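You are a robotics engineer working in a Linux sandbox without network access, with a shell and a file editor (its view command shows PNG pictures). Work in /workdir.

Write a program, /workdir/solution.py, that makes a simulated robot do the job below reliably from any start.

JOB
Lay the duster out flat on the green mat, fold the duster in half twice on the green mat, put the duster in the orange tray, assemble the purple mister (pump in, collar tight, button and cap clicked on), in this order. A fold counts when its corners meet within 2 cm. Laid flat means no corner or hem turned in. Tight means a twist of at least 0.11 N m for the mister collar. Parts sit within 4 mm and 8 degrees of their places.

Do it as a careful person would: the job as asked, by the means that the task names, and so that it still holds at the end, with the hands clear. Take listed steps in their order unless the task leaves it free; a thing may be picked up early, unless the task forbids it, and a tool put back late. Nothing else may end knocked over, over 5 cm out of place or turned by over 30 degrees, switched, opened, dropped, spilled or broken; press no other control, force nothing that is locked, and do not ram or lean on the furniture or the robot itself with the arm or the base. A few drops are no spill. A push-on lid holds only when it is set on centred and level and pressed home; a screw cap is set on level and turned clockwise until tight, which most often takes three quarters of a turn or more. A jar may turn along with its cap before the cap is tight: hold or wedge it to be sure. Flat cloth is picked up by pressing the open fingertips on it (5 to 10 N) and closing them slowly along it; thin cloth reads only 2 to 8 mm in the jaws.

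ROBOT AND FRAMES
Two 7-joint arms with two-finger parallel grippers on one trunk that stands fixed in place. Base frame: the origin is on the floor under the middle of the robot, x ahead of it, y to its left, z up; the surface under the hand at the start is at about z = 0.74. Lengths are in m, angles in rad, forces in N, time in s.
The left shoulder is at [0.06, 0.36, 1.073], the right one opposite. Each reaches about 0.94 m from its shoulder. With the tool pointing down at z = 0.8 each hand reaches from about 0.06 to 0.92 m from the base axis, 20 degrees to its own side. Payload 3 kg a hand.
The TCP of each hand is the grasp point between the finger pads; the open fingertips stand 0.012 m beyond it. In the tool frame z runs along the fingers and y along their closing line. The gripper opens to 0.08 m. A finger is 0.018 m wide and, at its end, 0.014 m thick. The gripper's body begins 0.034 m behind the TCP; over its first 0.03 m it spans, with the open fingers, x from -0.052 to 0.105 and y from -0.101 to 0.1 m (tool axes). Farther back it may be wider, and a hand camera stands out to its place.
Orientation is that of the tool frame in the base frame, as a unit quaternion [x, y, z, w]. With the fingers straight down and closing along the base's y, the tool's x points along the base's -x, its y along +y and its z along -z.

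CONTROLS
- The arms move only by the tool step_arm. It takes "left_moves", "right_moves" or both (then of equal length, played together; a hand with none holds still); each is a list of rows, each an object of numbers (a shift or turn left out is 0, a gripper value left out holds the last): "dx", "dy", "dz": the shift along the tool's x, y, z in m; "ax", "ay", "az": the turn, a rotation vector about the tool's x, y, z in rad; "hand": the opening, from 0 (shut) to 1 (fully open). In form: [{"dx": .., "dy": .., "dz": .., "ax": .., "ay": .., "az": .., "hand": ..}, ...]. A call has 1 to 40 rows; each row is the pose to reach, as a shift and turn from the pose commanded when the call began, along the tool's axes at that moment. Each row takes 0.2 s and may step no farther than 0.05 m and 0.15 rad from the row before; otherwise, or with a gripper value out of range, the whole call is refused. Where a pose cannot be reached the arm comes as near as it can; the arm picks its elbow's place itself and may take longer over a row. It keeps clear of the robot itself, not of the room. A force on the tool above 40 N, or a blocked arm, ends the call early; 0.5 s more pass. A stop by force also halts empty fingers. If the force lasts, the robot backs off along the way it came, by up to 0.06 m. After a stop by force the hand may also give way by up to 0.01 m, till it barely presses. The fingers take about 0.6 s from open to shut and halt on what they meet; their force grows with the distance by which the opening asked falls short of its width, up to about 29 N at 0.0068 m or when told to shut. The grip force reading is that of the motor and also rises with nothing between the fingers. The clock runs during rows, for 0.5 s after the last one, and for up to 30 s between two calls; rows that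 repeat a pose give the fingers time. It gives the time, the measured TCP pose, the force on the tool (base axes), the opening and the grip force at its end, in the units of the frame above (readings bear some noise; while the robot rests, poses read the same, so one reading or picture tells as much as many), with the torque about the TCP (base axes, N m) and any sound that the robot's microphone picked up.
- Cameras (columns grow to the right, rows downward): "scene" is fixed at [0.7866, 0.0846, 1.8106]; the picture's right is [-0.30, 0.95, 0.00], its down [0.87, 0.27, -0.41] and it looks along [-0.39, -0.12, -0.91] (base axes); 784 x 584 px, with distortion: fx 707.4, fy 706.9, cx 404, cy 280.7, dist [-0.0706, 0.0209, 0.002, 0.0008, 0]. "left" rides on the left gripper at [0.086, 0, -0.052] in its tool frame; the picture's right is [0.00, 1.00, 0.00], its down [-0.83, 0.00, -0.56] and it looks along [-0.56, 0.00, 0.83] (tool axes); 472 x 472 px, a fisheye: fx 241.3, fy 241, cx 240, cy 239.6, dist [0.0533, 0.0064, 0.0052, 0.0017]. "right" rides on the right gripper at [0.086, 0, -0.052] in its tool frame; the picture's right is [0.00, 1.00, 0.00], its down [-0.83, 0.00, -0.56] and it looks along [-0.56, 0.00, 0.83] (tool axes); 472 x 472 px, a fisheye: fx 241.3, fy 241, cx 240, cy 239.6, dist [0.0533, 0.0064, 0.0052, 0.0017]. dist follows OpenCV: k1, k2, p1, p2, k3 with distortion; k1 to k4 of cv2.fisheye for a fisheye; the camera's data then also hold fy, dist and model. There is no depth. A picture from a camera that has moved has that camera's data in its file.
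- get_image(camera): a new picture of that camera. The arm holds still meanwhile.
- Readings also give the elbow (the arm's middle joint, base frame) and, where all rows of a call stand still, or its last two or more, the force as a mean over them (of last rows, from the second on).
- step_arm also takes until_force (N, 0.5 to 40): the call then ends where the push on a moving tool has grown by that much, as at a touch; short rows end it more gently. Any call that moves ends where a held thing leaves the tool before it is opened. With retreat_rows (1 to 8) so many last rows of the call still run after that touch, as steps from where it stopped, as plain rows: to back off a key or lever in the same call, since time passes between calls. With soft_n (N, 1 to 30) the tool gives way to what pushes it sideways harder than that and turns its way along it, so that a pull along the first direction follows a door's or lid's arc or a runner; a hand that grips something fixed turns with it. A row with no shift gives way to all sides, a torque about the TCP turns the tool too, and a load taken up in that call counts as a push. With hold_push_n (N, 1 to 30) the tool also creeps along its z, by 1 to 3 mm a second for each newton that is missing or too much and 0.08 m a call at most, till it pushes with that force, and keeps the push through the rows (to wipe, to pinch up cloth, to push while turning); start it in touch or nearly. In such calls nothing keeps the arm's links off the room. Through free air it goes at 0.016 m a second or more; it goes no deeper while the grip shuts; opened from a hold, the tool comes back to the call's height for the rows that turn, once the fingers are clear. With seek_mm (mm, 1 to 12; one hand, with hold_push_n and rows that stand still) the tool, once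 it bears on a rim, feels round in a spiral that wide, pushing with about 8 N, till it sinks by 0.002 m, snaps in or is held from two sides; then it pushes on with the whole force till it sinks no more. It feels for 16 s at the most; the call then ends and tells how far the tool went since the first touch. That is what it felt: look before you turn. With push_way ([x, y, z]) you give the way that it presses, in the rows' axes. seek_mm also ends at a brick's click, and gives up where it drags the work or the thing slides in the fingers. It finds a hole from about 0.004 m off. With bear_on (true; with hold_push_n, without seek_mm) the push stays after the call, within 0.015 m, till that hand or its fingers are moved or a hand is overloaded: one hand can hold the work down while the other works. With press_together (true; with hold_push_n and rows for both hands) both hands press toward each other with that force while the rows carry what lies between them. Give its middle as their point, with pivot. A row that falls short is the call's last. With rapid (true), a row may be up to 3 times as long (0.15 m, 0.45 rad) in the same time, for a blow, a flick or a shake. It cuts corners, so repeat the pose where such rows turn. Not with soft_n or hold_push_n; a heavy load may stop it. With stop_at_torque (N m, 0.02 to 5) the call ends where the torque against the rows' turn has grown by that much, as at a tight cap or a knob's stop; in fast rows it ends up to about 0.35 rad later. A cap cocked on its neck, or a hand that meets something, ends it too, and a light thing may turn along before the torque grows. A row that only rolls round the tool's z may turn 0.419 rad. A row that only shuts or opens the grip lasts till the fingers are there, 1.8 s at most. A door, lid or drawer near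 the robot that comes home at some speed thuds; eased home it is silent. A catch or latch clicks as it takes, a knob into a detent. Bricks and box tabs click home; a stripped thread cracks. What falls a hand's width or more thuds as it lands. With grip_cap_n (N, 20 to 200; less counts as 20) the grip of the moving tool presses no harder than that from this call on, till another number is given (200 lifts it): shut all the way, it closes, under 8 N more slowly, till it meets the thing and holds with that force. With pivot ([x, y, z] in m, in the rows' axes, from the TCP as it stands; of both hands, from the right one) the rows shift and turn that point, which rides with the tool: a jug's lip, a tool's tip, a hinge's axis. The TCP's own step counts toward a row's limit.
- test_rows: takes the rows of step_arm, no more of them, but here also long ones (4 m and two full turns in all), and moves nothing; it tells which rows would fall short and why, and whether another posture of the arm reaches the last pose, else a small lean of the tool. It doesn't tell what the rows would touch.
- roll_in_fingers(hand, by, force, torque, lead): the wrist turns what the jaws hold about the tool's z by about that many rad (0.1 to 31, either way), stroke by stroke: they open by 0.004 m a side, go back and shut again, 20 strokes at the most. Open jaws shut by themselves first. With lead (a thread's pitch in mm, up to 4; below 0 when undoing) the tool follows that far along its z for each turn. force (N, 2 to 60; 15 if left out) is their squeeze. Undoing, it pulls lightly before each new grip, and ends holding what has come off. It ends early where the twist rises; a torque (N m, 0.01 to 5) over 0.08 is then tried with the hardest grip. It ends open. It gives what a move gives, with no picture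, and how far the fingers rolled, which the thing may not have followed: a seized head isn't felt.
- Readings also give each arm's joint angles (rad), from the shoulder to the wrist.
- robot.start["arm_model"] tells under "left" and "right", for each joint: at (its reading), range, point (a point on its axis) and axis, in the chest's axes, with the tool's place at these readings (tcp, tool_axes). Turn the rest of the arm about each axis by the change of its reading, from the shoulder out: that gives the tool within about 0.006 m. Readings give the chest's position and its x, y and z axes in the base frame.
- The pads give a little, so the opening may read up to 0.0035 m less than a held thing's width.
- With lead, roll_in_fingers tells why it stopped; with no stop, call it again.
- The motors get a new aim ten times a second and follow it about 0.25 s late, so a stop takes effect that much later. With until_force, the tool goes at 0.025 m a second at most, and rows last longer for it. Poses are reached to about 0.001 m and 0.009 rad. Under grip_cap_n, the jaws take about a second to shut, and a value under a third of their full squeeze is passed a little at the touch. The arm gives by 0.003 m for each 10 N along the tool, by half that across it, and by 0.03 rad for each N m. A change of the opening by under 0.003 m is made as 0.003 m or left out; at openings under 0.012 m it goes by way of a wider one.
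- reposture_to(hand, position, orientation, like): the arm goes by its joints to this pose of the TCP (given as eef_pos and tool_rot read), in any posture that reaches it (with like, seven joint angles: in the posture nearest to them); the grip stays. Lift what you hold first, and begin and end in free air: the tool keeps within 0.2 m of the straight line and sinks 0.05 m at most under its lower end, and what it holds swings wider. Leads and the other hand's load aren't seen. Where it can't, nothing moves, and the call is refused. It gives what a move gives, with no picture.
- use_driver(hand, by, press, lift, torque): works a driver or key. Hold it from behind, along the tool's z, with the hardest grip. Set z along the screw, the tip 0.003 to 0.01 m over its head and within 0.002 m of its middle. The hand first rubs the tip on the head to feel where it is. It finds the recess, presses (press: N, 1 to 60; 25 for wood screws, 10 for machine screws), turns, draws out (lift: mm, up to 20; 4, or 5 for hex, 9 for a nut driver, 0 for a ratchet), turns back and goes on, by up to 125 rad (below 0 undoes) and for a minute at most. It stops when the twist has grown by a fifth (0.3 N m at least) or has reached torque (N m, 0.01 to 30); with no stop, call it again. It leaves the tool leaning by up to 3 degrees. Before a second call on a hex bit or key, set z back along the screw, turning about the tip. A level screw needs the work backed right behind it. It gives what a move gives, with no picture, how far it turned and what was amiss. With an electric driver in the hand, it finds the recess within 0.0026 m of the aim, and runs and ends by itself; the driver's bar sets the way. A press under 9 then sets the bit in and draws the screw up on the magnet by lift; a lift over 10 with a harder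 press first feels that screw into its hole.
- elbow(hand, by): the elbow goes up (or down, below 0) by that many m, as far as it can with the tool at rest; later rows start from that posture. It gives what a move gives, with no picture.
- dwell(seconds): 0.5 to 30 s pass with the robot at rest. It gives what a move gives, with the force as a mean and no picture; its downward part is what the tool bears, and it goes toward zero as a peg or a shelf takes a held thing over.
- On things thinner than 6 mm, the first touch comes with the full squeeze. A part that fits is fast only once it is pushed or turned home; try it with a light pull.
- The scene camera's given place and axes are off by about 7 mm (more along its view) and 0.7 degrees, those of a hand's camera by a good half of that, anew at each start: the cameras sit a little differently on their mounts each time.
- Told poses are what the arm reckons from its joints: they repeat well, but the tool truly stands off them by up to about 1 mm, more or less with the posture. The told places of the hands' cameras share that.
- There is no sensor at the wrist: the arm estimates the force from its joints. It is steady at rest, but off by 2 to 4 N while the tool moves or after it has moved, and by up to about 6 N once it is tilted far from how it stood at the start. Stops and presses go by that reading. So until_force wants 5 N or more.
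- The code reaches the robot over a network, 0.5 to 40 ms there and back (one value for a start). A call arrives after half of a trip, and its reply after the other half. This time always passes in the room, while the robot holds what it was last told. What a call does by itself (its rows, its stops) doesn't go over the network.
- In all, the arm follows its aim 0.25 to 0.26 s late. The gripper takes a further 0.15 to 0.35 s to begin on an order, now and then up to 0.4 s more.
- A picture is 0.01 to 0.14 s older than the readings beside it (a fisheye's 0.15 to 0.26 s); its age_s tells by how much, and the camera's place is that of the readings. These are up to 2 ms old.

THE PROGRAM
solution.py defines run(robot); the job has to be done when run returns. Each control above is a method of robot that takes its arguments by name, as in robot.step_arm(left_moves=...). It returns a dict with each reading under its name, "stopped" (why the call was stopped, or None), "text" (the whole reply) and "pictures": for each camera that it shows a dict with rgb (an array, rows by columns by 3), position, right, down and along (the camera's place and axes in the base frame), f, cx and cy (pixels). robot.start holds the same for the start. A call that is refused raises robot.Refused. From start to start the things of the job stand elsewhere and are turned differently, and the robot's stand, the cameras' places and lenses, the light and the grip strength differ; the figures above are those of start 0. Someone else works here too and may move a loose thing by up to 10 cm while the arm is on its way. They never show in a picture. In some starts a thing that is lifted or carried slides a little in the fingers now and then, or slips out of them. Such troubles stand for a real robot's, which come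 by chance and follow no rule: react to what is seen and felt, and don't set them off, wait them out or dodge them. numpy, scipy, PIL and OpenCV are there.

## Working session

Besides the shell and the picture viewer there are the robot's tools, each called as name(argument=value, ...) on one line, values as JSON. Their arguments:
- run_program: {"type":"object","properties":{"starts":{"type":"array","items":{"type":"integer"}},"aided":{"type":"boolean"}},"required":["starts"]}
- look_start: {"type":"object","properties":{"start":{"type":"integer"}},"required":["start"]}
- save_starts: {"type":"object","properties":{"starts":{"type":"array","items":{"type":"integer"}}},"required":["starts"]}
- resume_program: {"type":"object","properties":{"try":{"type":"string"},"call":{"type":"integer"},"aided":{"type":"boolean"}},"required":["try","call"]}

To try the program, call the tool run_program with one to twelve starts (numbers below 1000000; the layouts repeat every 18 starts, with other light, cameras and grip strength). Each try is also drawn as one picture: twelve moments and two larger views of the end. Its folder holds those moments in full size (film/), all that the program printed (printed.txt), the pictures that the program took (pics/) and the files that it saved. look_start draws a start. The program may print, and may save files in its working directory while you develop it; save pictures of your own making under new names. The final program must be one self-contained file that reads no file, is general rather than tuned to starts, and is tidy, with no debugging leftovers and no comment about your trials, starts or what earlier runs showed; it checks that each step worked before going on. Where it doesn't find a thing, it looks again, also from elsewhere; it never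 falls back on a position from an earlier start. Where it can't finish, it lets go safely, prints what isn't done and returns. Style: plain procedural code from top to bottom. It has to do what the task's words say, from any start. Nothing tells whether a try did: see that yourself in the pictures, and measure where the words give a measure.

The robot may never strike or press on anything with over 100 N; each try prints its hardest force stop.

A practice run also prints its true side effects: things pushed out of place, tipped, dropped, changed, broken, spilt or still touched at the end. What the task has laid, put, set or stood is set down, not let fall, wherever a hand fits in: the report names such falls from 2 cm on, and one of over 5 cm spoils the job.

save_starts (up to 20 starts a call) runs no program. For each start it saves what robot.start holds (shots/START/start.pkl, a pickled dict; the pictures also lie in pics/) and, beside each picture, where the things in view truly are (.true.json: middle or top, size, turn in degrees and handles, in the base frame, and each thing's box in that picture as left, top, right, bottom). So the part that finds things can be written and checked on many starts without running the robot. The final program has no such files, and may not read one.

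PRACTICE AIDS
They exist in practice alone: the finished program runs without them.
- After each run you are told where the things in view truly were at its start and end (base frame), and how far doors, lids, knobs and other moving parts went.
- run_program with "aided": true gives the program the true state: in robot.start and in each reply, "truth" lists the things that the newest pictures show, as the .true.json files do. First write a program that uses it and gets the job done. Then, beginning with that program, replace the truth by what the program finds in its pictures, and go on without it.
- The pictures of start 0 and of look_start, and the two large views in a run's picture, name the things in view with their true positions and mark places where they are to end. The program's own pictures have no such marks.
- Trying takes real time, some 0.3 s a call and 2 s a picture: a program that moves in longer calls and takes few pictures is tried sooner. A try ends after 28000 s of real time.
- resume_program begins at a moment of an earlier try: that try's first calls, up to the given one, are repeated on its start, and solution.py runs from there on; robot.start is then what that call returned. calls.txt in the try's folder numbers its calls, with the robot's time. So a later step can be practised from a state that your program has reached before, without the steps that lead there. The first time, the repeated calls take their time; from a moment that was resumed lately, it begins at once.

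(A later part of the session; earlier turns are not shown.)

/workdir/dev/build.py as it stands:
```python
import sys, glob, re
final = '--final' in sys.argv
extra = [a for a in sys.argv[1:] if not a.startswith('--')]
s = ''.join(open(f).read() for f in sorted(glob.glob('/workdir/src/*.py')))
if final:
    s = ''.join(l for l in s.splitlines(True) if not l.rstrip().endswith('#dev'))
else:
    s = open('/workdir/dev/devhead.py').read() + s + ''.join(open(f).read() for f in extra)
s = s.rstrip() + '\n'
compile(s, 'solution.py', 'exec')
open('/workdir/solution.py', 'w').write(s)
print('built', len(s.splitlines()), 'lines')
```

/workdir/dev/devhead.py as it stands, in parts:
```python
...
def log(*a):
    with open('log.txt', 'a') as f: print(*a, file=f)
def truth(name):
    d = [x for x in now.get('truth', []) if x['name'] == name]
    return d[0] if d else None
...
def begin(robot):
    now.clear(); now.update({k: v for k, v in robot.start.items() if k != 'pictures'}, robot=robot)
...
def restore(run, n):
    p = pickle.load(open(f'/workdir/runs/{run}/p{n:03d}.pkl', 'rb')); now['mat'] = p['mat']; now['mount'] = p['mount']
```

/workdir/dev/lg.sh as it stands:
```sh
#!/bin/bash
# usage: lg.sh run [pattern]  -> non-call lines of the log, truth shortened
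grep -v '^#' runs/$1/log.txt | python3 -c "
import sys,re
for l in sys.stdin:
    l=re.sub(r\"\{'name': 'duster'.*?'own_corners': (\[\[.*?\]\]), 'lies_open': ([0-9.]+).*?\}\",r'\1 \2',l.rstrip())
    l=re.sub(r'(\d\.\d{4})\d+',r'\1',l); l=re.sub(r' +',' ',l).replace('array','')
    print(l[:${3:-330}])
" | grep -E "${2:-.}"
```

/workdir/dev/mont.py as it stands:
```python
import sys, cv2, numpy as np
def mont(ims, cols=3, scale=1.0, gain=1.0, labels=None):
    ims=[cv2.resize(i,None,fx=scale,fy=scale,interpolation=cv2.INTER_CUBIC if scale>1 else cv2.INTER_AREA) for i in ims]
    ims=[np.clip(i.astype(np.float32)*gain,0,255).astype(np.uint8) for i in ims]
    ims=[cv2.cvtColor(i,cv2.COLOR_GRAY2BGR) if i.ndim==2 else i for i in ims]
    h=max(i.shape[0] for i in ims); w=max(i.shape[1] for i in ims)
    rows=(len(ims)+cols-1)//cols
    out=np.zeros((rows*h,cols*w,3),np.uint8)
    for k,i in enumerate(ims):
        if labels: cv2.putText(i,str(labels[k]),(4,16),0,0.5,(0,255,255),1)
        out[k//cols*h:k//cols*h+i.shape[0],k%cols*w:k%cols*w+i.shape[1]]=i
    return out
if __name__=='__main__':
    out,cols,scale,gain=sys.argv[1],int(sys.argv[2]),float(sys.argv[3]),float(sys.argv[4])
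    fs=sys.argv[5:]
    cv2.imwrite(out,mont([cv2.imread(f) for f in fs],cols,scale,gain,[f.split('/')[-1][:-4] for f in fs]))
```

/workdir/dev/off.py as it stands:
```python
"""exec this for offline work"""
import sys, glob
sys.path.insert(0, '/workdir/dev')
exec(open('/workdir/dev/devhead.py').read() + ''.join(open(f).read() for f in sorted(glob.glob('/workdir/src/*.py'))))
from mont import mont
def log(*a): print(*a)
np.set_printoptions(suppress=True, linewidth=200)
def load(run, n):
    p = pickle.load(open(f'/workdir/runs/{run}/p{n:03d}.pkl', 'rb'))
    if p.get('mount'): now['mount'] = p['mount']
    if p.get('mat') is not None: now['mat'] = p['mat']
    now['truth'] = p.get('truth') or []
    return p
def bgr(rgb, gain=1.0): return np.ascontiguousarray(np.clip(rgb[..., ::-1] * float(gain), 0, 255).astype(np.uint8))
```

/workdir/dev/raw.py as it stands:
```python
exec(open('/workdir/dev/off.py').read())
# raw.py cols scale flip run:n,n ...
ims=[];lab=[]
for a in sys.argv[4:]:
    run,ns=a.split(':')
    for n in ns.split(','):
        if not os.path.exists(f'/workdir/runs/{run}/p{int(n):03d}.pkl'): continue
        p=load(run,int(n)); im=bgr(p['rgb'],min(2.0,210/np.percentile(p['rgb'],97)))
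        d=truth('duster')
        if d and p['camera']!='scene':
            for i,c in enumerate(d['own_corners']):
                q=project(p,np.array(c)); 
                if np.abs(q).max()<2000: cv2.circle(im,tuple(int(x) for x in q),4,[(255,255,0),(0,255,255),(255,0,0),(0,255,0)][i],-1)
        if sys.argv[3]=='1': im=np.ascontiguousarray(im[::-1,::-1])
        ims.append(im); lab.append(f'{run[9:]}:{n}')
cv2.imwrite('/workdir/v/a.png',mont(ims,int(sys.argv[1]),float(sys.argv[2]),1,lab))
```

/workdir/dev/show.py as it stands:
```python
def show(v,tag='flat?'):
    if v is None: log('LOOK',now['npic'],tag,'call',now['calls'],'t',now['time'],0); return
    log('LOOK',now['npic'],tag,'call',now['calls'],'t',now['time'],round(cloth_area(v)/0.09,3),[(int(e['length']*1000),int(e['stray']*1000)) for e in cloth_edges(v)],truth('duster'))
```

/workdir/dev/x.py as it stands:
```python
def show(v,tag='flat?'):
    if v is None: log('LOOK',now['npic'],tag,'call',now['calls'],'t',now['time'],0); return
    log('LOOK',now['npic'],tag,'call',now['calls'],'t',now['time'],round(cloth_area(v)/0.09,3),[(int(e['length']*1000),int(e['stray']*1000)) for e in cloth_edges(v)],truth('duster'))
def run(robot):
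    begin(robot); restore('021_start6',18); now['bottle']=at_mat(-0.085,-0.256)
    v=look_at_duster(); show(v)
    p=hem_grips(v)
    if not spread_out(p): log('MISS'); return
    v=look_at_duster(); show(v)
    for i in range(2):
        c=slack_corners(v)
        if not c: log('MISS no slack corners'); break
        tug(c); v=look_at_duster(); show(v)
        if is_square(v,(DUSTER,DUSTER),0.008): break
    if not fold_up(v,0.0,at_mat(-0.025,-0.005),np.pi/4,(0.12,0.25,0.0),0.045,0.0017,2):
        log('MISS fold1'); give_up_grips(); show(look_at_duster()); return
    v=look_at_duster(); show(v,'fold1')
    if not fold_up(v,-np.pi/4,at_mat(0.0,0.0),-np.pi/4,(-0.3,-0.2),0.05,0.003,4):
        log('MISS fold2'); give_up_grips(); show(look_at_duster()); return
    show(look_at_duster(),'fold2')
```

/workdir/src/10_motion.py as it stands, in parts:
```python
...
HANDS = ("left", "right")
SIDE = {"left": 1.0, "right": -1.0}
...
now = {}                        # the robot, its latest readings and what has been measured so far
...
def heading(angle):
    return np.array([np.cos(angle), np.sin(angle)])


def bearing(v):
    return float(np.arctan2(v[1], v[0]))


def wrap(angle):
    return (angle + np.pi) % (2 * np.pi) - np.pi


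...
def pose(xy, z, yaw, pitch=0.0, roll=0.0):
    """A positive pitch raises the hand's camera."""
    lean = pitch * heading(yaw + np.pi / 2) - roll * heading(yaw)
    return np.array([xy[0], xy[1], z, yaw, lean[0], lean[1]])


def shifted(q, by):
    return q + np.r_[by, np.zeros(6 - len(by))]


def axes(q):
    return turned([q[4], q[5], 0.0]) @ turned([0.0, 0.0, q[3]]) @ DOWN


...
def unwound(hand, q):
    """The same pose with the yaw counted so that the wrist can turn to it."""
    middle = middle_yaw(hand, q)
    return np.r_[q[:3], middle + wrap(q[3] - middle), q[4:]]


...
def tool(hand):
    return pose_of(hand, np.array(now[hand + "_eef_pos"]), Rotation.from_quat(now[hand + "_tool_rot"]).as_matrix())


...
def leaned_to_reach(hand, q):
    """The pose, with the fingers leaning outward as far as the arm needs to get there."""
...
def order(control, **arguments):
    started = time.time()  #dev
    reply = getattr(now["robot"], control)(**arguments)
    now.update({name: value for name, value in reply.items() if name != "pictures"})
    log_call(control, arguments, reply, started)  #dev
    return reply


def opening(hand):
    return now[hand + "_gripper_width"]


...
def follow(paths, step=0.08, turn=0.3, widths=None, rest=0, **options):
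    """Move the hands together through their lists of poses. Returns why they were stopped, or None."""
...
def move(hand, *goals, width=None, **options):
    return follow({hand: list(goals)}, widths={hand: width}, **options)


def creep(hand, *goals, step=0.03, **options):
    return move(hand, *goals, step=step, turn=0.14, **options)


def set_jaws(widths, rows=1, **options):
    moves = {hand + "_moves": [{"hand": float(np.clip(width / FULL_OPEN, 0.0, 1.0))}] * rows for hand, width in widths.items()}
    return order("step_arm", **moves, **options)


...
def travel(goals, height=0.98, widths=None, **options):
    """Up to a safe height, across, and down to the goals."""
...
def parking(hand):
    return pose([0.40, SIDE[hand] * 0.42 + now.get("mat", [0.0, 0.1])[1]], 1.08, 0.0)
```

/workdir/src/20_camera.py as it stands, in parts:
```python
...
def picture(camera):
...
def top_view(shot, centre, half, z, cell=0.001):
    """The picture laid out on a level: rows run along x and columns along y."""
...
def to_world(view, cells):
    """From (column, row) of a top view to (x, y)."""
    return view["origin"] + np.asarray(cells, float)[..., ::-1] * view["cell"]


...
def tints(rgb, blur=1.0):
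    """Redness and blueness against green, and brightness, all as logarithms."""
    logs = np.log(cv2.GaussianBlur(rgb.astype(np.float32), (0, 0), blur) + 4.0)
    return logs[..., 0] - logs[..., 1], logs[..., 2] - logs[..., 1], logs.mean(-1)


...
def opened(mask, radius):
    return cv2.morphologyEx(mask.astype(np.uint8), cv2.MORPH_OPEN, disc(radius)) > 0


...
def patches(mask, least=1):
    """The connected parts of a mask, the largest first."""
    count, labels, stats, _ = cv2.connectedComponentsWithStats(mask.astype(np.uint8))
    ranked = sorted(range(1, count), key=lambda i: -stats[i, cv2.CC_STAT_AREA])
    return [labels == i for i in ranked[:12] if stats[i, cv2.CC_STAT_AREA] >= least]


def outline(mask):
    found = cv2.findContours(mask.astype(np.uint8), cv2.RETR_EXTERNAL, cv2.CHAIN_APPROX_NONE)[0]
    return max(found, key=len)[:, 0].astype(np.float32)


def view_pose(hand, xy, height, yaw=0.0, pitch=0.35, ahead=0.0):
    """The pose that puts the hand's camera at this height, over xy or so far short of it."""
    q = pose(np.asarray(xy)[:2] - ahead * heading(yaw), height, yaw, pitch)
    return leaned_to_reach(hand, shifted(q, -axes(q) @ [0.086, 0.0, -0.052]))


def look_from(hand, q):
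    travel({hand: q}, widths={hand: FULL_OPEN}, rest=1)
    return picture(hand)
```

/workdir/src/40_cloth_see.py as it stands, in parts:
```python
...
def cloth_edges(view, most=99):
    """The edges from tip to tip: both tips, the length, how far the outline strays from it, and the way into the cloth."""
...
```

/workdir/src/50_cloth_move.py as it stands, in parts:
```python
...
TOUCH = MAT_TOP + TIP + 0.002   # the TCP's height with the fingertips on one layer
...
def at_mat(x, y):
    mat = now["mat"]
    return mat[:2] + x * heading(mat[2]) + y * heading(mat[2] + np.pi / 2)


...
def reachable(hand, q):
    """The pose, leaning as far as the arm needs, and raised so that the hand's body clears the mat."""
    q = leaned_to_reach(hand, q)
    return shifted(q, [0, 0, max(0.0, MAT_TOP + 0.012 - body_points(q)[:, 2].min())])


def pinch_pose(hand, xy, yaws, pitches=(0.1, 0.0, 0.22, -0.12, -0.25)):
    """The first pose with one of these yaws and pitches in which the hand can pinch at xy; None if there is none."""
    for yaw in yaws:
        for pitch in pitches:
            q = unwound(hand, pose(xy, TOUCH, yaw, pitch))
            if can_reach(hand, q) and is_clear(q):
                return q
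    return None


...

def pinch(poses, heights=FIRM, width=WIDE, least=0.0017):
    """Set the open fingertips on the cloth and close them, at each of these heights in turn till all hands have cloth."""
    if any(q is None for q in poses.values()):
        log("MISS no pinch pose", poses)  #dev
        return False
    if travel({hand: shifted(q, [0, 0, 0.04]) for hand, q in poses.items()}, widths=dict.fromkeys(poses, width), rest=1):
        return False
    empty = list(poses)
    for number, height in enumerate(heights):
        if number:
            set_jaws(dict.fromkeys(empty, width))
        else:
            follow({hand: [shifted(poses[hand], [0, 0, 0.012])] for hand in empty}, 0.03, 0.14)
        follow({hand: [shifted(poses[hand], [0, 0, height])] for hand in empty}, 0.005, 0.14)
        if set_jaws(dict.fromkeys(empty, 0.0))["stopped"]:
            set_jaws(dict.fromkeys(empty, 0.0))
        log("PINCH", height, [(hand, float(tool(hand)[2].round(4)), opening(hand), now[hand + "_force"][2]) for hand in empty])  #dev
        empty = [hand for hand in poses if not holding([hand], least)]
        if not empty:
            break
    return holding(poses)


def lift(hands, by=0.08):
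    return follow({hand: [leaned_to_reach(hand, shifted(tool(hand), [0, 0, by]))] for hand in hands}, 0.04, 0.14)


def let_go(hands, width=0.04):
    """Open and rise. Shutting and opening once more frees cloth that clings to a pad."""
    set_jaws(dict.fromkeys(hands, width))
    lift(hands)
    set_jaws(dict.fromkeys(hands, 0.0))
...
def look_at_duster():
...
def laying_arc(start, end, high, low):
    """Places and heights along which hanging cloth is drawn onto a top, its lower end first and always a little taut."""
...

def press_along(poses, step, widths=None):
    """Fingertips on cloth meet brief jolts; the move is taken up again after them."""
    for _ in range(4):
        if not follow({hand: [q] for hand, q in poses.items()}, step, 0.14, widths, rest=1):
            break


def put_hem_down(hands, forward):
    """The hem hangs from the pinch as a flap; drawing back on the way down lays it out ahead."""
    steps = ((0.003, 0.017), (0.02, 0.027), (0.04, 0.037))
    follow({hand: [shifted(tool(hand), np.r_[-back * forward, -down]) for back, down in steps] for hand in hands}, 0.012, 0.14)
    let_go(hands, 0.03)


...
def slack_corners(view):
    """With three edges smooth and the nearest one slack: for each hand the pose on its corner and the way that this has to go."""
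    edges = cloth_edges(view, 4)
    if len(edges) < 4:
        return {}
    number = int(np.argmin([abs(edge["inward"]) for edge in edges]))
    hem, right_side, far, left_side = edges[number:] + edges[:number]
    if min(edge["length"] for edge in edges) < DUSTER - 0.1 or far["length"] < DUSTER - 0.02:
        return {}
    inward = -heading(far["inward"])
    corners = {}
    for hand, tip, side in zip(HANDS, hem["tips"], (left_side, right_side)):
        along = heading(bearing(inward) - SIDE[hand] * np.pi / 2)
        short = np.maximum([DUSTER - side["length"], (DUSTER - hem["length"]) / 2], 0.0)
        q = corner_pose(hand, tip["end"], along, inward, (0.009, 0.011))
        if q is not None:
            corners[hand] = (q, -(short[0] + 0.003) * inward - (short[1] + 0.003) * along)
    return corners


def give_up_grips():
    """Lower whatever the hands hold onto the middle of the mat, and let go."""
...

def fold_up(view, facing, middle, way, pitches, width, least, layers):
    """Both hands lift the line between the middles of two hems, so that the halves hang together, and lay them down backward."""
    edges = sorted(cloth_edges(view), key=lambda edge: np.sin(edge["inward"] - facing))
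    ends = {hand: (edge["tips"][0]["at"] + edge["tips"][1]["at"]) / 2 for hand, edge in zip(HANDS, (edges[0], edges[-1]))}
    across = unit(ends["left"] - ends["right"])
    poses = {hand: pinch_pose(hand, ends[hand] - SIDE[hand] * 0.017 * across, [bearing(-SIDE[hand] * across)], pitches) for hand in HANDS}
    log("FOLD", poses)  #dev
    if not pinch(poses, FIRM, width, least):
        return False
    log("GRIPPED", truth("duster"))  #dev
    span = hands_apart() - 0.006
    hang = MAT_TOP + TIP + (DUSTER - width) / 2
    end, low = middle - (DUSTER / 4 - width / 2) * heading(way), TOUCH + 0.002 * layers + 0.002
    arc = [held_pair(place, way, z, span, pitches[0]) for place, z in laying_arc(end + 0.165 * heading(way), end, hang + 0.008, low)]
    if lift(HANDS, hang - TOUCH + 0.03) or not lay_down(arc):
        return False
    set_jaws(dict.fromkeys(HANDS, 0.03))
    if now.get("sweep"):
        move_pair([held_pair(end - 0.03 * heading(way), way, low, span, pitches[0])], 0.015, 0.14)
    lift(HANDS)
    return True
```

View /workdir/v/a.png

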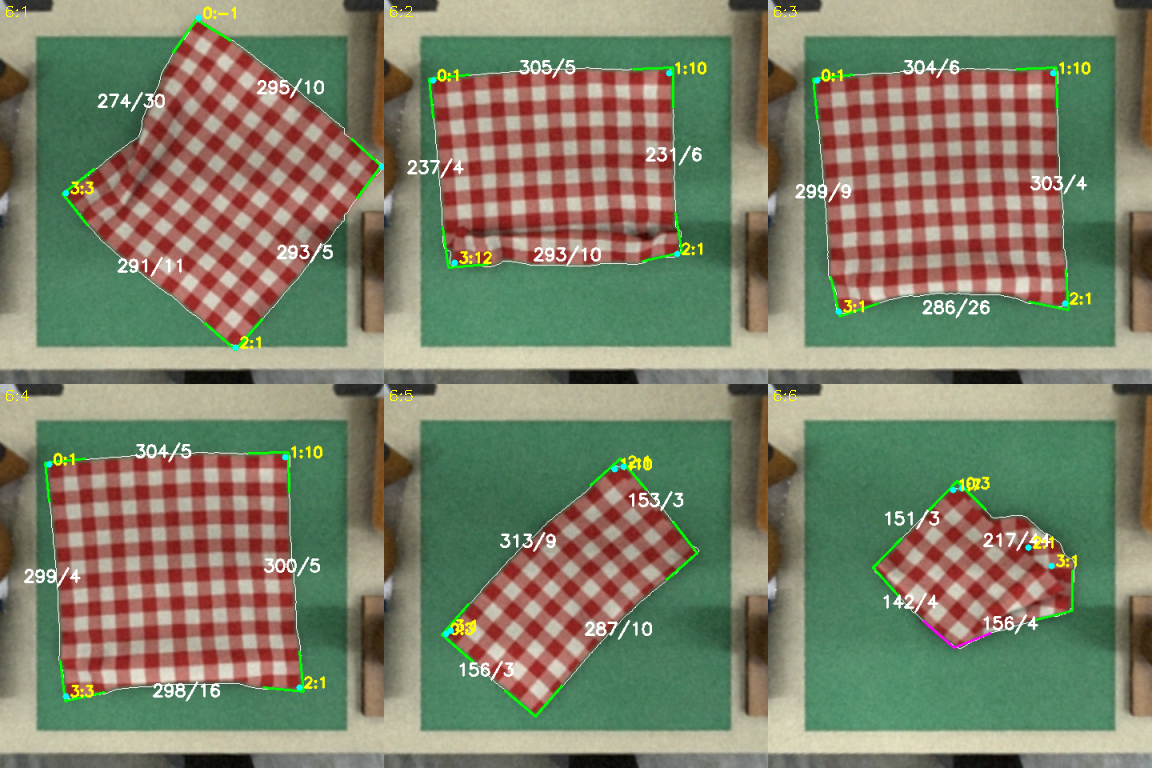

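```bash
cd /workdir; grep -E '^#(5[5-9]|6[0-9]|8[2-9]|9[0-3]) ' runs/026_start6/log.txt | sed -E 's/J\[[^]]*\]//g; s/\{.hand.*\}//' | cut -c1-330 | grep -v reposture; sed -n '168,171p' runs/026_start6/calls.txt | cut -c1-120
```

```text
#55 image left -> p004
#58 t=203.7 (1s)  n4  L [0.4682, 0.2206, 0.7967] [-1.53, 0.12, 0.01] F[-0.1, 0.5, 0.6] w0.0451  R [0.4792, -0.0456, 0.7971] [1.61, -0.12, -0.0] F[0.4, -0.3, 1.1] w0.0454  | stops so far: 1, the hardest at 40 N
#59 t=204.4 (1s)  n1  L [0.469, 0.2211, 0.769] [-1.53, 0.12, 0.0] F[1.0, 0.6, 1.9] w0.0451  R [0.4799, -0.046, 0.7688] [1.61, -0.12, -0.0] F[-0.2, 0.0, 1.6] w0.0454  | stops so far: 1, the hardest at 40 N
#60 t=205.6 (2s)  n3  L [0.4679, 0.2206, 0.7578] [-1.53, 0.11, 0.0] F[1.1, 0.9, 1.8] w0.0451  R [0.4794, -0.0454, 0.7578] [1.6, -0.11, -0.0] F[-4.5, -3.8, 14.7] w0.0454  | stops so far: 1, the hardest at 40 N
#61 t=207.1 (5s)  n1  L [0.468, 0.2207, 0.7576] [-1.53, 0.11, 0.01] F[1.7, 1.1, 3.9] w0.0055  R [0.4787, -0.0447, 0.7582] [1.61, -0.11, -0.01] F[0.7, -0.8, -0.2] w0.0077  | stops so far: 2, the hardest at 40 N stopped in row 1 (left hand): the force on the tool passed its limit at 40 N (the readings are from after the stop); the
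#62 t=207.8 (2s)  n1  L [0.4678, 0.2207, 0.7578] [-1.53, 0.11, 0.0] F[1.9, 1.2, 2.2] w0.0017  R [0.4789, -0.0449, 0.7582] [1.61, -0.11, -0.01] F[0.7, -0.9, -0.4] w0.0024  | stops so far: 2, the hardest at 40 N
#63 t=209.7 (5s)  n1  L [0.4679, 0.2206, 0.7576] [-1.53, 0.11, 0.0] F[2.2, 1.8, 3.2] w0.0446  | stops so far: 2, the hardest at 40 N
#64 t=210.8 (3s)  n1  L [0.4683, 0.2207, 0.7587] [-1.53, 0.12, 0.01] F[1.3, 1.7, 0.1] w0.0449  | stops so far: 3, the hardest at 40 N stopped in row 1 (left hand): the force on the tool passed its limit at 40 N (the readings are from after the stop); the commanded pose is now the measured one
#65 t=212.8 (4s)  n1  L [0.4684, 0.2207, 0.7579] [-1.53, 0.12, 0.01] F[0.4, 1.0, 1.4] w0.0  | stops so far: 3, the hardest at 40 N
#66 t=213.9 (2s)  n1  L [0.4687, 0.2204, 0.7577] [-1.53, 0.12, 0.01] F[0.9, 0.4, 2.8] w0.0446  | stops so far: 3, the hardest at 40 N
#67 t=214.6 (1s)  n1  L [0.4684, 0.2206, 0.7577] [-1.53, 0.11, 0.01] F[1.1, -0.2, 2.6] w0.0449  | stops so far: 3, the hardest at 40 N
#68 t=217.3 (9s)  n1  L [0.4677, 0.2209, 0.7579] [-1.53, 0.12, 0.0] F[0.2, -0.4, 3.9] w0.0026  | stops so far: 4, the hardest at 40 N stopped in row 1 (left hand): the force on the tool passed its limit at 40 N (the readings are from after the stop); the commanded pose is now the measured one
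#69 t=217.9 (2s)  n1  L [0.4678, 0.2208, 0.7579] [-1.53, 0.12, 0.01] F[1.1, -0.1, 3.0] w0.0026  | stops so far: 5, the hardest at 40 N stopped in row 1 (left hand): the force on the tool passed its limit at 40 N (the readings are from after the stop); the commanded pose is now the measured one
#84 t=243.7 (1s)  n4  L [0.499, 0.1113, 0.7966] [-2.37, -0.21, 0.22] F[1.6, 0.9, 1.6] w0.0499  R [0.4131, 0.0278, 0.7977] [0.77, 0.21, -0.21] F[0.3, 0.3, -0.9] w0.0504  | stops so far: 5, the hardest at 40 N
#85 t=244.4 (3s)  n1  L [0.499, 0.1106, 0.7689] [-2.37, -0.22, 0.22] F[1.9, 0.3, 1.0] w0.0499  R [0.4135, 0.0289, 0.7681] [0.77, 0.21, -0.21] F[0.1, -0.9, -0.2] w0.0504  | stops so far: 5, the hardest at 40 N
#86 t=246.1 (7s)  n3  L [0.4997, 0.1115, 0.7602] [-2.37, -0.21, 0.21] F[1.5, -0.1, 1.6] w0.0499  R [0.4131, 0.0274, 0.7597] [0.77, 0.21, -0.21] F[0.8, -0.1, 1.0] w0.0504  | stops so far: 6, the hardest at 40 N stopped in row 3 (right hand): the force on the tool passed its limit at 40 N (the readings are from after the stop); th
#87 t=246.6 (3s)  n1  L [0.4996, 0.1117, 0.7603] [-2.37, -0.21, 0.21] F[1.9, 0.5, 0.8] w0.0398  R [0.4128, 0.0288, 0.7588] [0.77, 0.21, -0.21] F[-0.3, 0.2, 1.3] w0.0408  | stops so far: 7, the hardest at 40 N stopped in row 1 (right hand): the force on the tool passed its limit at 40 N (the readings are from after the stop); the
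#88 t=247.9 (6s)  n1  L [0.4993, 0.1118, 0.7609] [-2.37, -0.2, 0.21] F[1.6, 0.3, 1.8] w0.0079  R [0.4138, 0.0279, 0.7591] [0.77, 0.21, -0.21] F[0.0, -0.1, 0.0] w0.0079  | stops so far: 7, the hardest at 40 N
#89 t=249.2 (7s)  n4  L [0.4999, 0.1123, 0.9127] [-2.37, -0.2, 0.21] F[0.4, 0.7, -0.1] w0.0077  R [0.4137, 0.0268, 0.9116] [0.77, 0.21, -0.21] F[-0.3, -0.4, -1.0] w0.0077  | stops so far: 7, the hardest at 40 N
#90 t=251.6 (7s)  n9  L [0.5972, 0.0259, 0.8882] [-2.36, -0.22, 0.21] F[0.5, 0.3, 0.3] w0.0077  R [0.516, -0.0532, 0.8878] [0.78, 0.21, -0.21] F[0.1, -0.6, -1.0] w0.0031  | stops so far: 7, the hardest at 40 N
#91 t=254.3 (11s)  n11  L [0.4799, 0.144, 0.768] [-2.36, -0.21, 0.22] F[2.0, -0.1, 0.9] w0.0077  R [0.3993, 0.0624, 0.7678] [0.79, 0.21, -0.21] F[0.7, -0.8, 0.2] w0.0036  | stops so far: 7, the hardest at 40 N
#92 t=255.4 (4s)  n1  L [0.4795, 0.1436, 0.768] [-2.35, -0.21, 0.22] F[1.8, 0.6, 1.1] w0.0298  R [0.3992, 0.0624, 0.7677] [0.79, 0.21, -0.21] F[0.7, -0.1, -0.5] w0.0295  | stops so far: 7, the hardest at 40 N
#93 t=256.4 (2s)  n2  L [0.4793, 0.1438, 0.8477] [-2.35, -0.21, 0.22] F[1.7, 1.0, -0.3] w0.0298  R [0.3995, 0.0617, 0.8474] [0.79, 0.21, -0.21] F[1.6, 0.2, -1.4] w0.0295  | stops so far: 7, the hardest at 40 N
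168 235.8 s step_arm
169 235.9 s get_image
170 240.2 s reposture_to
171 242.3 s reposture_to
```

```bash
cd /workdir; cat > dev/t3.py <<'E'
exec(open('/workdir/dev/off.py').read())
ims=[]
for k in (0,3,7,14,15,17):
    for n in (2,4):
        p=load(f'021_start{k}',n); t=truth('duster tray')
        if t is None: continue
        v=top_view(p,t['top'][:2],0.2,0.775,0.002); red,blue,light=tints(v['rgb'])
        m=np.zeros_like(v['seen']); m[60:140,60:140]=1; m&=v['seen']
        if m.sum(): print(k,n,np.round(t['top'],3),t.get('yaw'),t.get('size'),np.percentile(red[m],[3,50,97]).round(2),np.percentile(blue[m],[3,50,97]).round(2))
        ims.append(np.ascontiguousarray(bgr(v['rgb']*v['seen'][...,None],1.4)[::-1,::-1]))
cv2.imwrite('/workdir/v/a.png',mont(ims,6,1.0,1,['']*len(ims)))
E
python3 dev/t3.py
```

```text
0 2 [ 0.64  -0.265  0.744] -94.0 [0.196, 0.196] [0.44 0.45 0.49] [-0.9  -0.83 -0.78]
0 4 [ 0.64  -0.265  0.744] -94.0 [0.196, 0.196] [0.44 0.46 0.53] [-1.12 -0.86 -0.81]
3 2 [ 0.664 -0.215  0.744] -89.0 [0.196, 0.196] [0.42 0.44 0.48] [-0.92 -0.85 -0.79]
3 4 [ 0.664 -0.215  0.744] -89.0 [0.196, 0.196] [0.42 0.44 0.55] [-1.25 -0.88 -0.82]
7 2 [ 0.679 -0.107  0.744] -81.0 [0.196, 0.196] [0.45 0.47 0.49] [-0.9  -0.85 -0.82]
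7 4 [ 0.679 -0.107  0.744] -81.0 [0.196, 0.196] [0.45 0.46 0.52] [-1.   -0.87 -0.83]
14 2 [ 0.789 -0.217  0.744] -90.0 [0.196, 0.196] [0.45 0.47 0.51] [-0.99 -0.92 -0.87]
14 4 [ 0.789 -0.217  0.744] -90.0 [0.196, 0.196] [0.46 0.48 0.56] [-1.21 -0.97 -0.9 ]
15 2 [ 0.685 -0.3    0.744] -90.0 [0.196, 0.196] [0.42 0.44 0.48] [-0.9  -0.82 -0.74]
15 4 [ 0.685 -0.3    0.744] -90.0 [0.196, 0.196] [0.42 0.44 0.55] [-1.23 -0.83 -0.79]
17 2 [ 0.814 -0.162  0.744] -84.0 [0.196, 0.196] [0.5  0.52 0.54] [-0.99 -0.93 -0.89]
17 4 [ 0.814 -0.162  0.744] -84.0 [0.196, 0.196] [0.49 0.52 0.61] [-1.34 -0.99 -0.84]
```

View /workdir/v/a.png

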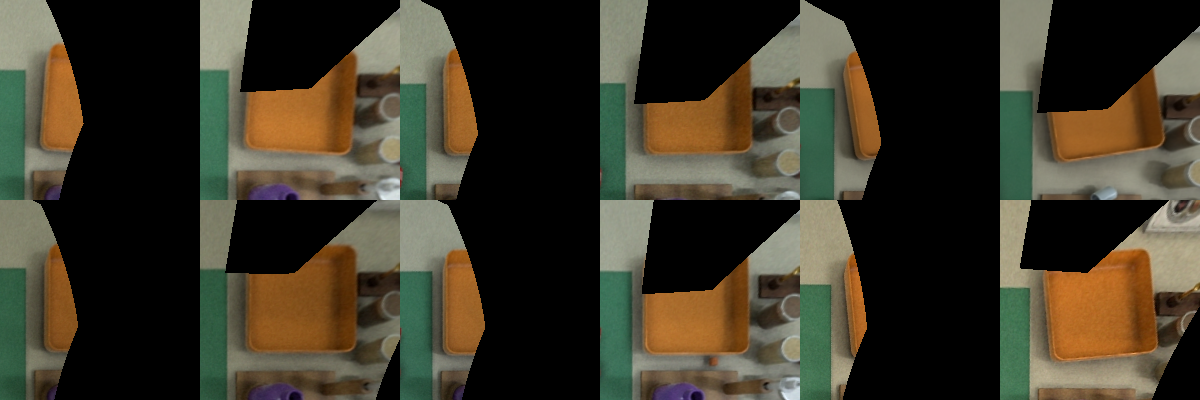

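```bash
cd /workdir; python3 - <<'E'
p='src/50_cloth_move.py'; s=open(p).read()
s=s.replace("q = unwound(hand, pose(xy, TOUCH, yaw, pitch))","q = unwound(hand, pose(xy, TOUCH + 0.007 * max(0.0, abs(pitch) - 0.1), yaw, pitch))")
a=s.index('def press_along'); b=s.index('def put_hem_down')
pa=s[a:b]; s=s[:a]+s[b:]
s=s.replace('def pinch(poses',pa.replace(", widths=None","").replace("0.14, widths, rest=1","0.14, rest=1")+'def pinch(poses')
s=s.replace('''        follow({hand: [shifted(poses[hand], [0, 0, height])] for hand in empty}, 0.005, 0.14)
        if set_jaws(dict.fromkeys(empty, 0.0))["stopped"]:
            set_jaws(dict.fromkeys(empty, 0.0))
''','''        for _ in range(4):
            if max(map(opening, empty)) > 0.014:
                press_along({hand: shifted(poses[hand], [0, 0, height]) for hand in empty if opening(hand) > 0.014}, 0.005)
            if not set_jaws(dict.fromkeys(empty, 0.0))["stopped"]:
                break
''')
s=s.replace("for _ in range(4):\n        if not follow({hand: [q]","for _ in range(3):\n        if not follow({hand: [q]")
s=s.replace("-(short[0] + 0.003) * inward - (short[1] + 0.003) * along)","-(short[0] + 0.004) * inward - (short[1] + 0.007) * along)")
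s=s.replace("def fold_up(view, facing, middle, way, pitches, width, least, layers):","def fold_up(view, facing, middle, way, pitches, width, least, layers, insets=(0.017, 0.017)):")
s=s.replace("ends[hand] - SIDE[hand] * 0.017 * across, [bearing(-SIDE[hand] * across)], pitches) for hand in HANDS}","ends[hand] - SIDE[hand] * inset * across, [bearing(-SIDE[hand] * across)], pitches) for hand, inset in zip(HANDS, insets)}")
s=s.replace("cloth_edges(view), key=lambda edge: np.sin","cloth_edges(view, 4), key=lambda edge: np.sin")
s+='''
# ---------------------------------------------------------------- the tray

TRAY_SIDE, TRAY_RIM, TRAY_FLOOR = 0.21, 0.775, 0.744


def look_for_tray():
    """The tray's middle and turn, or None."""
    spots = [at_mat(0.12, -0.3), at_mat(0.0, -0.5), at_mat(0.15, -0.55), at_mat(0.1, 0.0)]
    for _ in range(6):
        spot = spots.pop(0) if spots else None
        if spot is None:
            break
        view = top_view(look_from("right", view_pose("right", spot, 1.15, 0.0, 0.28, 0.07)), spot, 0.4, TRAY_RIM, 0.002)
        red, blue, _ = tints(view["rgb"])
        for patch in patches(opened((red > 0.28) & (blue < -0.55) & view["seen"], 4), 1500)[:1]:
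            box = to_world(view, cv2.boxPoints(cv2.minAreaRect(outline(patch))))
            log("TRAYBOX", now["npic"], box.mean(0), np.linalg.norm(box - np.roll(box, 1, 0), axis=1), truth("duster tray"))  #dev
            if np.abs(np.linalg.norm(box - np.roll(box, 1, 0), axis=1) - TRAY_SIDE).max() < 0.014:
                return box.mean(0), wrap(4 * bearing(box[1] - box[0])) / 4
            spots.insert(0, box.mean(0))
    return None


def carry_to_tray(view, fold):
    """The right hand pinches all layers beside the last fold, whose edge faces this way, and draws the duster onto the tray's floor."""
    travel({"left": parking("left")})
    tray = look_for_tray()
    edge = min(cloth_edges(view, 4), key=lambda edge: np.cos(edge["inward"] - fold))
    spot = (edge["tips"][0]["at"] + edge["tips"][1]["at"]) / 2 + 0.036 * heading(edge["inward"])
    q = pinch_pose("right", spot, edge["inward"] + np.array([-np.pi / 2, np.pi / 2]), (0.0, 0.15, -0.15))
    log("CARRY", q)  #dev
    if tray is None or not pinch({"right": q}, (0.0, -0.002), 0.05, 0.003) or lift(["right"], 0.19):
        return False
    log("LIFTED", opening("right"), truth("duster"))  #dev
    middle, way = tray[0], heading(tray[1] + np.pi / 2)
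    yaw = q[3] + wrap(tray[1] - np.pi / 2 - edge["inward"])
    arc = [reachable("right", pose(place, z, yaw)) for place, z in laying_arc(middle - 0.08 * way, middle + 0.055 * way, 0.885, 0.78)]
    if move("right", leaned_to_reach("right", np.r_[arc[0][:2], 0.95, arc[0][3:]]), step=0.04, turn=0.14) or creep("right", arc[0], rest=2):
        return False
    log("OVER", opening("right"), truth("duster"))  #dev
    creep("right", *arc[1:], shifted(arc[-1], np.r_[-0.012 * way, -0.012]))
    let_go(["right"], 0.03)
    return True

'''
open(p,'w').write(s)
E
cat > dev/e19.py <<'E'
def run(robot):
    begin(robot); restore('026_start6',5); now['bottle']=at_mat(-0.085,-0.256)
    v=look_at_duster(); show(v,'fold1')
    if not fold_up(v,-np.pi/4,at_mat(0.0,0.0),-np.pi/4,(-0.33,-0.2),0.05,0.003,4,(0.038,0.017)):
        log('MISS fold2'); give_up_grips(); show(look_at_duster()); return
    v=look_at_duster(); show(v,'fold2')
    if not carry_to_tray(v,3*np.pi/4): log('MISS carry')
    t=truth('duster tray')['top']
    p=look_from('right',view_pose('right',t,1.1,0.0,0.28,0.07)); log('TRAY',now['npic'],truth('duster'))
E
cat dev/show.py dev/e19.py > dev/x.py; python3 dev/build.py dev/x.py
```

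```text
built 1015 lines
```

resume_program(try="026_start6", call=169, aided=true)

```text
start 6: the program ran to its end; ended at 323 s after 49 calls; force stops 6, the hardest at 40 N; side effects: none; picture: runs/027_start6/film.png
truly, at the start (base frame, m): duster middle [0.496, 0.126, 0.764], its own corners [[0.473, 0.079, 0.744], [0.434, 0.136, 0.754], [0.575, 0.151, 0.744], [0.564, 0.084, 0.745]], 19% lying open; green mat top [0.475, 0.068, 0.743], turned 90.0 degrees; duster tray top [0.623, -0.262, 0.744], turned -93.0 degrees; mister pump middle [0.409, -0.335, 0.817], turned -90.0 degrees; mister collar middle [0.35, -0.326, 0.76], turned -174.0 degrees; spray button middle [0.4, -0.274, 0.756], turned 136.0 degrees; mister cap middle [0.334, -0.216, 0.762], turned 87.0 degrees; coriander pot middle [0.485, -0.425, 0.767], turned 90.0 degrees; cumin pot middle [0.565, -0.425, 0.767], turned 90.0 degrees; salt pot middle [0.405, -0.425, 0.767], turned 90.0 degrees; spice spoon middle [0.636, -0.43, 0.779], turned -90.0 degrees; chilli pot middle [0.485, -0.507, 0.767], turned 90.0 degrees; pepper pot middle [0.405, -0.507, 0.767], turned 90.0 degrees; spice spoon middle [0.636, -0.5, 0.779], turned -90.0 degrees; turmeric pot middle [0.325, -0.425, 0.767], turned 90.0 degrees; mister bottle middle [0.39, -0.188, 0.81], turned -90.0 degrees
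truly, at the end (base frame, m): duster middle [0.603, -0.273, 0.763], its own corners [[0.682, -0.303, 0.745], [0.696, -0.296, 0.75], [0.61, -0.33, 0.745], [0.58, -0.244, 0.748]], 25% lying open; green mat top [0.475, 0.068, 0.743], turned 90.0 degrees; duster tray top [0.623, -0.262, 0.744], turned -93.0 degrees; mister pump middle [0.409, -0.335, 0.817], turned -90.0 degrees; mister collar middle [0.35, -0.326, 0.76], turned -174.0 degrees; spray button middle [0.4, -0.274, 0.756], turned 136.0 degrees; mister cap middle [0.334, -0.216, 0.762], turned 85.0 degrees; orange tray middle [0.623, -0.262, 0.757], turned -93.0 degrees; spice spoon middle [0.636, -0.43, 0.779], turned -90.0 degrees; cumin pot middle [0.565, -0.425, 0.767], turned 90.0 degrees; mister bottle middle [0.39, -0.188, 0.81], turned -90.0 degrees; brown carton back wall middle [0.435, 0.52, 0.751], turned to 178.0 degrees (shut 90.0, open 0.0); coriander pot middle [0.485, -0.425, 0.767], turned 90.0 degrees; brown carton back bottom flap middle [0.346, 0.52, 0.751], turned to 0.0 degrees (shut 90.0, open 0.0); brown carton right wall middle [0.435, 0.49, 0.744], turned to 2.0 degrees (shut 90.0, open 0.0); brown carton right bottom flap middle [0.35, 0.49, 0.744], turned to -0.0 degrees (shut 90.0, open 0.0)
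truly, parts that move: brown carton right top flap turns from 90 (shut) to 0 (open) degrees: -0 at the start, -0 to -0 on the way, -0 at the end; brown carton right wall turns from 90 (shut) to 0 (open) degrees: 2 at the start, 2 to 2 on the way, 2 at the end; brown carton back top flap turns from 90 (shut) to 0 (open) degrees: 0 at the start, 0 to 0 on the way, 0 at the end; brown carton back wall turns from 90 (shut) to 0 (open) degrees: 178 at the start, 178 to 178 on the way, 178 at the end; brown carton right bottom flap turns from 90 (shut) to 0 (open) degrees: -0 at the start, -0 to -0 on the way, -0 at the end; brown carton back bottom flap turns from 90 (shut) to 0 (open) degrees: 0 at the start, 0 to 0 on the way, 0 at the end
```

```bash
cd /workdir; dev/lg.sh 027_start6 '.' 220 | grep -v '^ '; python3 dev/raw.py 3 0.8 1 027_start6:2,3,4
```

```text
LOOK 1 fold1 call 5 t 239.1 0.516 [(152, 3), (313, 8), (155, 2), (286, 9)] [[0.402, 0.23, 0.746], [0.608, 0.019, 0.753], [0.611, 0.008, 0.744], [0.406, 0.224, 0.744]] 0.5
FOLD {'left': ([ 0.4842, 0.0967, 0.7586 , -2.3742 , -0.2291,
PINCH -0.002 [('left', 0.7597, 0.0086, 1.9), ('right', 0.759, 0.0034, 0.7)]
GRIPPED [[0.425, 0.219, 0.744], [0.601, 0.04, 0.757], [0.609, 0.007, 0.744], [0.405, 0.223, 0.744]] 0.48
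READY None 0.0086 0.0031 [[0.615, 0.044, 0.746], [0.63, 0.037, 0.755], [0.528, -0.004, 0.744], [0.51, -0.007, 0.744]] 0.12
LAID None 0.0086 0.0034 [[0.593, 0.06, 0.746], [0.589, 0.078, 0.751], [0.528, -0.004, 0.744], [0.509, -0.006, 0.744]] 0.29
LOOK 2 fold2 call 24 t 272.1 0.327 [(198, 36), (144, 12), (140, 4), (158, 4)] [[0.593, 0.06, 0.746], [0.59, 0.076, 0.754], [0.528, -0.004, 0.744], [0.509, -0.006, 0.744]] 0.31
TRAYBOX 3 [ 0.6232 -0.2630] [0.2101 0.2063 0.2101 0.2063] {'name': 'duster tray', 'top': [0.623, -0.262, 0.744], 'size': [0.196, 0.196], 'yaw': -93.0}
CARRY [0.4707 0.1064 0.757 3.8822 0. 0. ]
PINCH 0.0 [('right', 0.7579, 0.0024, 4.9)]
PINCH -0.002 [('right', 0.7577, 0.0053, 9.8)]
LIFTED 0.0036 [[0.519, 0.127, 0.827], [0.539, 0.118, 0.849], [0.502, 0.044, 0.744], [0.443, 0.034, 0.744]] 0.11
OVER 0.0036 [[0.668, -0.364, 0.768], [0.677, -0.376, 0.79], [0.61, -0.329, 0.745], [0.581, -0.244, 0.747]] 0.16
TRAY 4 [[0.682, -0.303, 0.745], [0.696, -0.296, 0.75], [0.61, -0.33, 0.745], [0.58, -0.244, 0.748]] 0.25
```

View /workdir/v/a.png

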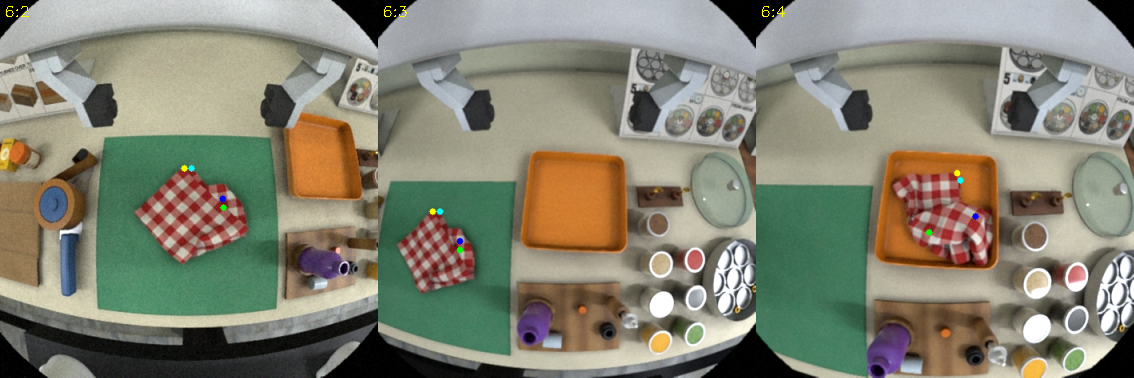

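```bash
cd /workdir; grep -n "hold_push_n" dev/*.py | cut -c1-260 | head; cat > dev/e20.py <<'E'
def corners(): return np.array(truth('duster')['own_corners'])
def run(robot):
    begin(robot); restore('026_start6',5); now['bottle']=at_mat(-0.085,-0.256)
    v=look_at_duster(); show(v,'fold1')
    e=max(cloth_edges(v,4),key=lambda e:e['length']); mid=(e['tips'][0]['at']+e['tips'][1]['at'])/2; n=heading(e['inward']); t=heading(e['inward']+np.pi/2)
    for s,inset,pitch,push,w in ((0.085,0.04,0.0,6,0.045),(-0.085,0.04,-0.33,12,0.05),(0.0,0.04,0.0,14,0.06),(0.085,0.095,0.0,20,0.05),(-0.085,0.095,0.0,10,0.03)):
        q=pinch_pose('left',mid+s*t+inset*n,[e['inward']],(pitch,))
        travel({'left':shifted(q,[0,0,0.03])},0.86,{'left':w},rest=1)
        creep('left',shifted(q,[0,0,0.006]))
        c0=corners()
        way=(axes(q).T@[0,0,-1.0]).tolist()
        set_jaws({'left':w},2,hold_push_n=push,push_way=way); a=(now['stopped'],tool('left')[2].round(4),now['left_force'][2])
        order('step_arm',left_moves=[{'hand':float(x)} for x in np.linspace(w/0.08,0,7)[1:]],hold_push_n=push,push_way=way); b=(now['stopped'],tool('left')[2].round(4),now['left_force'][2],opening('left'))
        if now['stopped']: set_jaws({'left':0.0})
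        c1=corners()
        creep('left',shifted(tool('left'),[0,0,0.03])); c2=corners(); w2=opening('left'); picture('left')
        creep('left',shifted(q,[0,0,0.008])); set_jaws({'left':w}); creep('left',shifted(q,[0,0,0.04]))
        log('TRY',s,inset,pitch,push,w,a,b,w2,'moved',((c1-c0)[:,:2]@t*1000).round(),((c2-c0)[:,:2]@t*1000).round())
    show(look_at_duster())
E
cat dev/show.py dev/e20.py > dev/x.py; python3 dev/build.py dev/x.py
```

```text
dev/e2.py:10:    r=note(S['robot'].step_arm(**{h+'_moves':rows}, hold_push_n=7))
dev/e3.py:23:        r=note(S['robot'].step_arm(**{h+'_moves':rows}, hold_push_n=7))
dev/e6.py:35:            order('step_arm',left_moves=[{'hand':0.375},{'hand':0.0}],hold_push_n=7)
dev/e6.py:42:            order('step_arm',left_moves=[{'hand':0.375}],hold_push_n=7)
built 1025 lines
```

resume_program(try="026_start6", call=169, aided=true)

```text
start 6: the program ran to its end; ended at 316 s after 66 calls; force stops 1, the hardest at 40 N; side effects: none; picture: runs/028_start6/film.png
truly, at the start (base frame, m): duster middle [0.496, 0.126, 0.764], its own corners [[0.473, 0.079, 0.744], [0.434, 0.136, 0.754], [0.575, 0.151, 0.744], [0.564, 0.084, 0.745]], 19% lying open; green mat top [0.475, 0.068, 0.743], turned 90.0 degrees; duster tray top [0.623, -0.262, 0.744], turned -93.0 degrees; mister pump middle [0.409, -0.335, 0.817], turned -90.0 degrees; mister collar middle [0.35, -0.326, 0.76], turned -174.0 degrees; spray button middle [0.4, -0.274, 0.756], turned 136.0 degrees; mister cap middle [0.334, -0.216, 0.762], turned 87.0 degrees; coriander pot middle [0.485, -0.425, 0.767], turned 90.0 degrees; cumin pot middle [0.565, -0.425, 0.767], turned 90.0 degrees; salt pot middle [0.405, -0.425, 0.767], turned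 90.0 degrees; spice spoon middle [0.636, -0.43, 0.779], turned -90.0 degrees; chilli pot middle [0.485, -0.507, 0.767], turned 90.0 degrees; pepper pot middle [0.405, -0.507, 0.767], turned 90.0 degrees; spice spoon middle [0.636, -0.5, 0.779], turned -90.0 degrees; turmeric pot middle [0.325, -0.425, 0.767], turned 90.0 degrees; mister bottle middle [0.39, -0.188, 0.81], turned -90.0 degrees
truly, at the end (base frame, m): duster middle [0.464, 0.079, 0.749], its own corners [[0.45, 0.211, 0.744], [0.593, 0.063, 0.75], [0.611, 0.008, 0.744], [0.406, 0.223, 0.744]], 47% lying open; green mat top [0.475, 0.068, 0.743], turned 90.0 degrees; duster tray top [0.623, -0.262, 0.744], turned -93.0 degrees; mister pump middle [0.409, -0.335, 0.817], turned -90.0 degrees; mister collar middle [0.35, -0.326, 0.76], turned -174.0 degrees; spray button middle [0.4, -0.274, 0.756], turned 136.0 degrees; mister cap middle [0.334, -0.216, 0.762], turned 85.0 degrees; salt pot middle [0.405, -0.425, 0.767], turned 90.0 degrees; mister bottle middle [0.39, -0.188, 0.81], turned -90.0 degrees; turmeric pot middle [0.325, -0.425, 0.767], turned 90.0 degrees; coriander pot middle [0.485, -0.425, 0.767], turned 90.0 degrees; mister board middle [0.375, -0.25, 0.786], turned -90.0 degrees; pepper pot middle [0.405, -0.507, 0.767], turned 90.0 degrees; cardamom pot middle [0.325, -0.507, 0.767], turned 90.0 degrees; chilli pot middle [0.485, -0.507, 0.767], turned 90.0 degrees; cumin pot middle [0.565, -0.425, 0.767], turned 90.0 degrees
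truly, parts that move: brown carton right wall turns from 90 (shut) to 0 (open) degrees: 2 at the start, 2 to 2 on the way, 2 at the end; brown carton right top flap turns from 90 (shut) to 0 (open) degrees: -0 at the start, -0 to -0 on the way, -0 at the end
```

```bash
cd /workdir; dev/lg.sh 028_start6 'TRY' 420 ; python3 dev/raw.py 3 0.8 1 028_start6:2,3,4,5,6,7
```

```text
TRY 0.085 0.04 0.0 6 0.045 (None, np.float64(0.7575), 1.8) (None, np.float64(0.7571), 6.0, 0.0089) 0.0086 moved [ 20. -16. 0. 0.] [ 20. -19. 0. 0.]
TRY -0.085 0.04 -0.33 12 0.05 (None, np.float64(0.7593), 8.8) (None, np.float64(0.759), 19.1, 0.0024) 0.0024 moved [26. 6. 0. 1.] [29. 6. 0. 1.]
TRY 0.0 0.04 0.0 14 0.06 (None, np.float64(0.7572), 7.6) (None, np.float64(0.7572), 7.7, 0.0024) 0.0024 moved [ -4. -33. 0. 0.] [ -4. -33. 0. 0.]
TRY 0.085 0.095 0.0 20 0.05 (None, np.float64(0.7574), 10.5) (None, np.float64(0.7573), 19.1, 0.0065) 0.0024 moved [0. 1. 0. 0.] [0. 4. 0. 0.]
TRY -0.085 0.095 0.0 10 0.03 (None, np.float64(0.7576), 4.6) ('stopped in row 6 (left hand): the force on the tool passed its limit at 40 N (the readings are from after the stop); the commanded pose is now the measured one', np.float64(0.7574), 3.1, 0.0019) 0.0019 moved [-2. 0. 0. 0.] [-3. 0. 0. 0.]
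```

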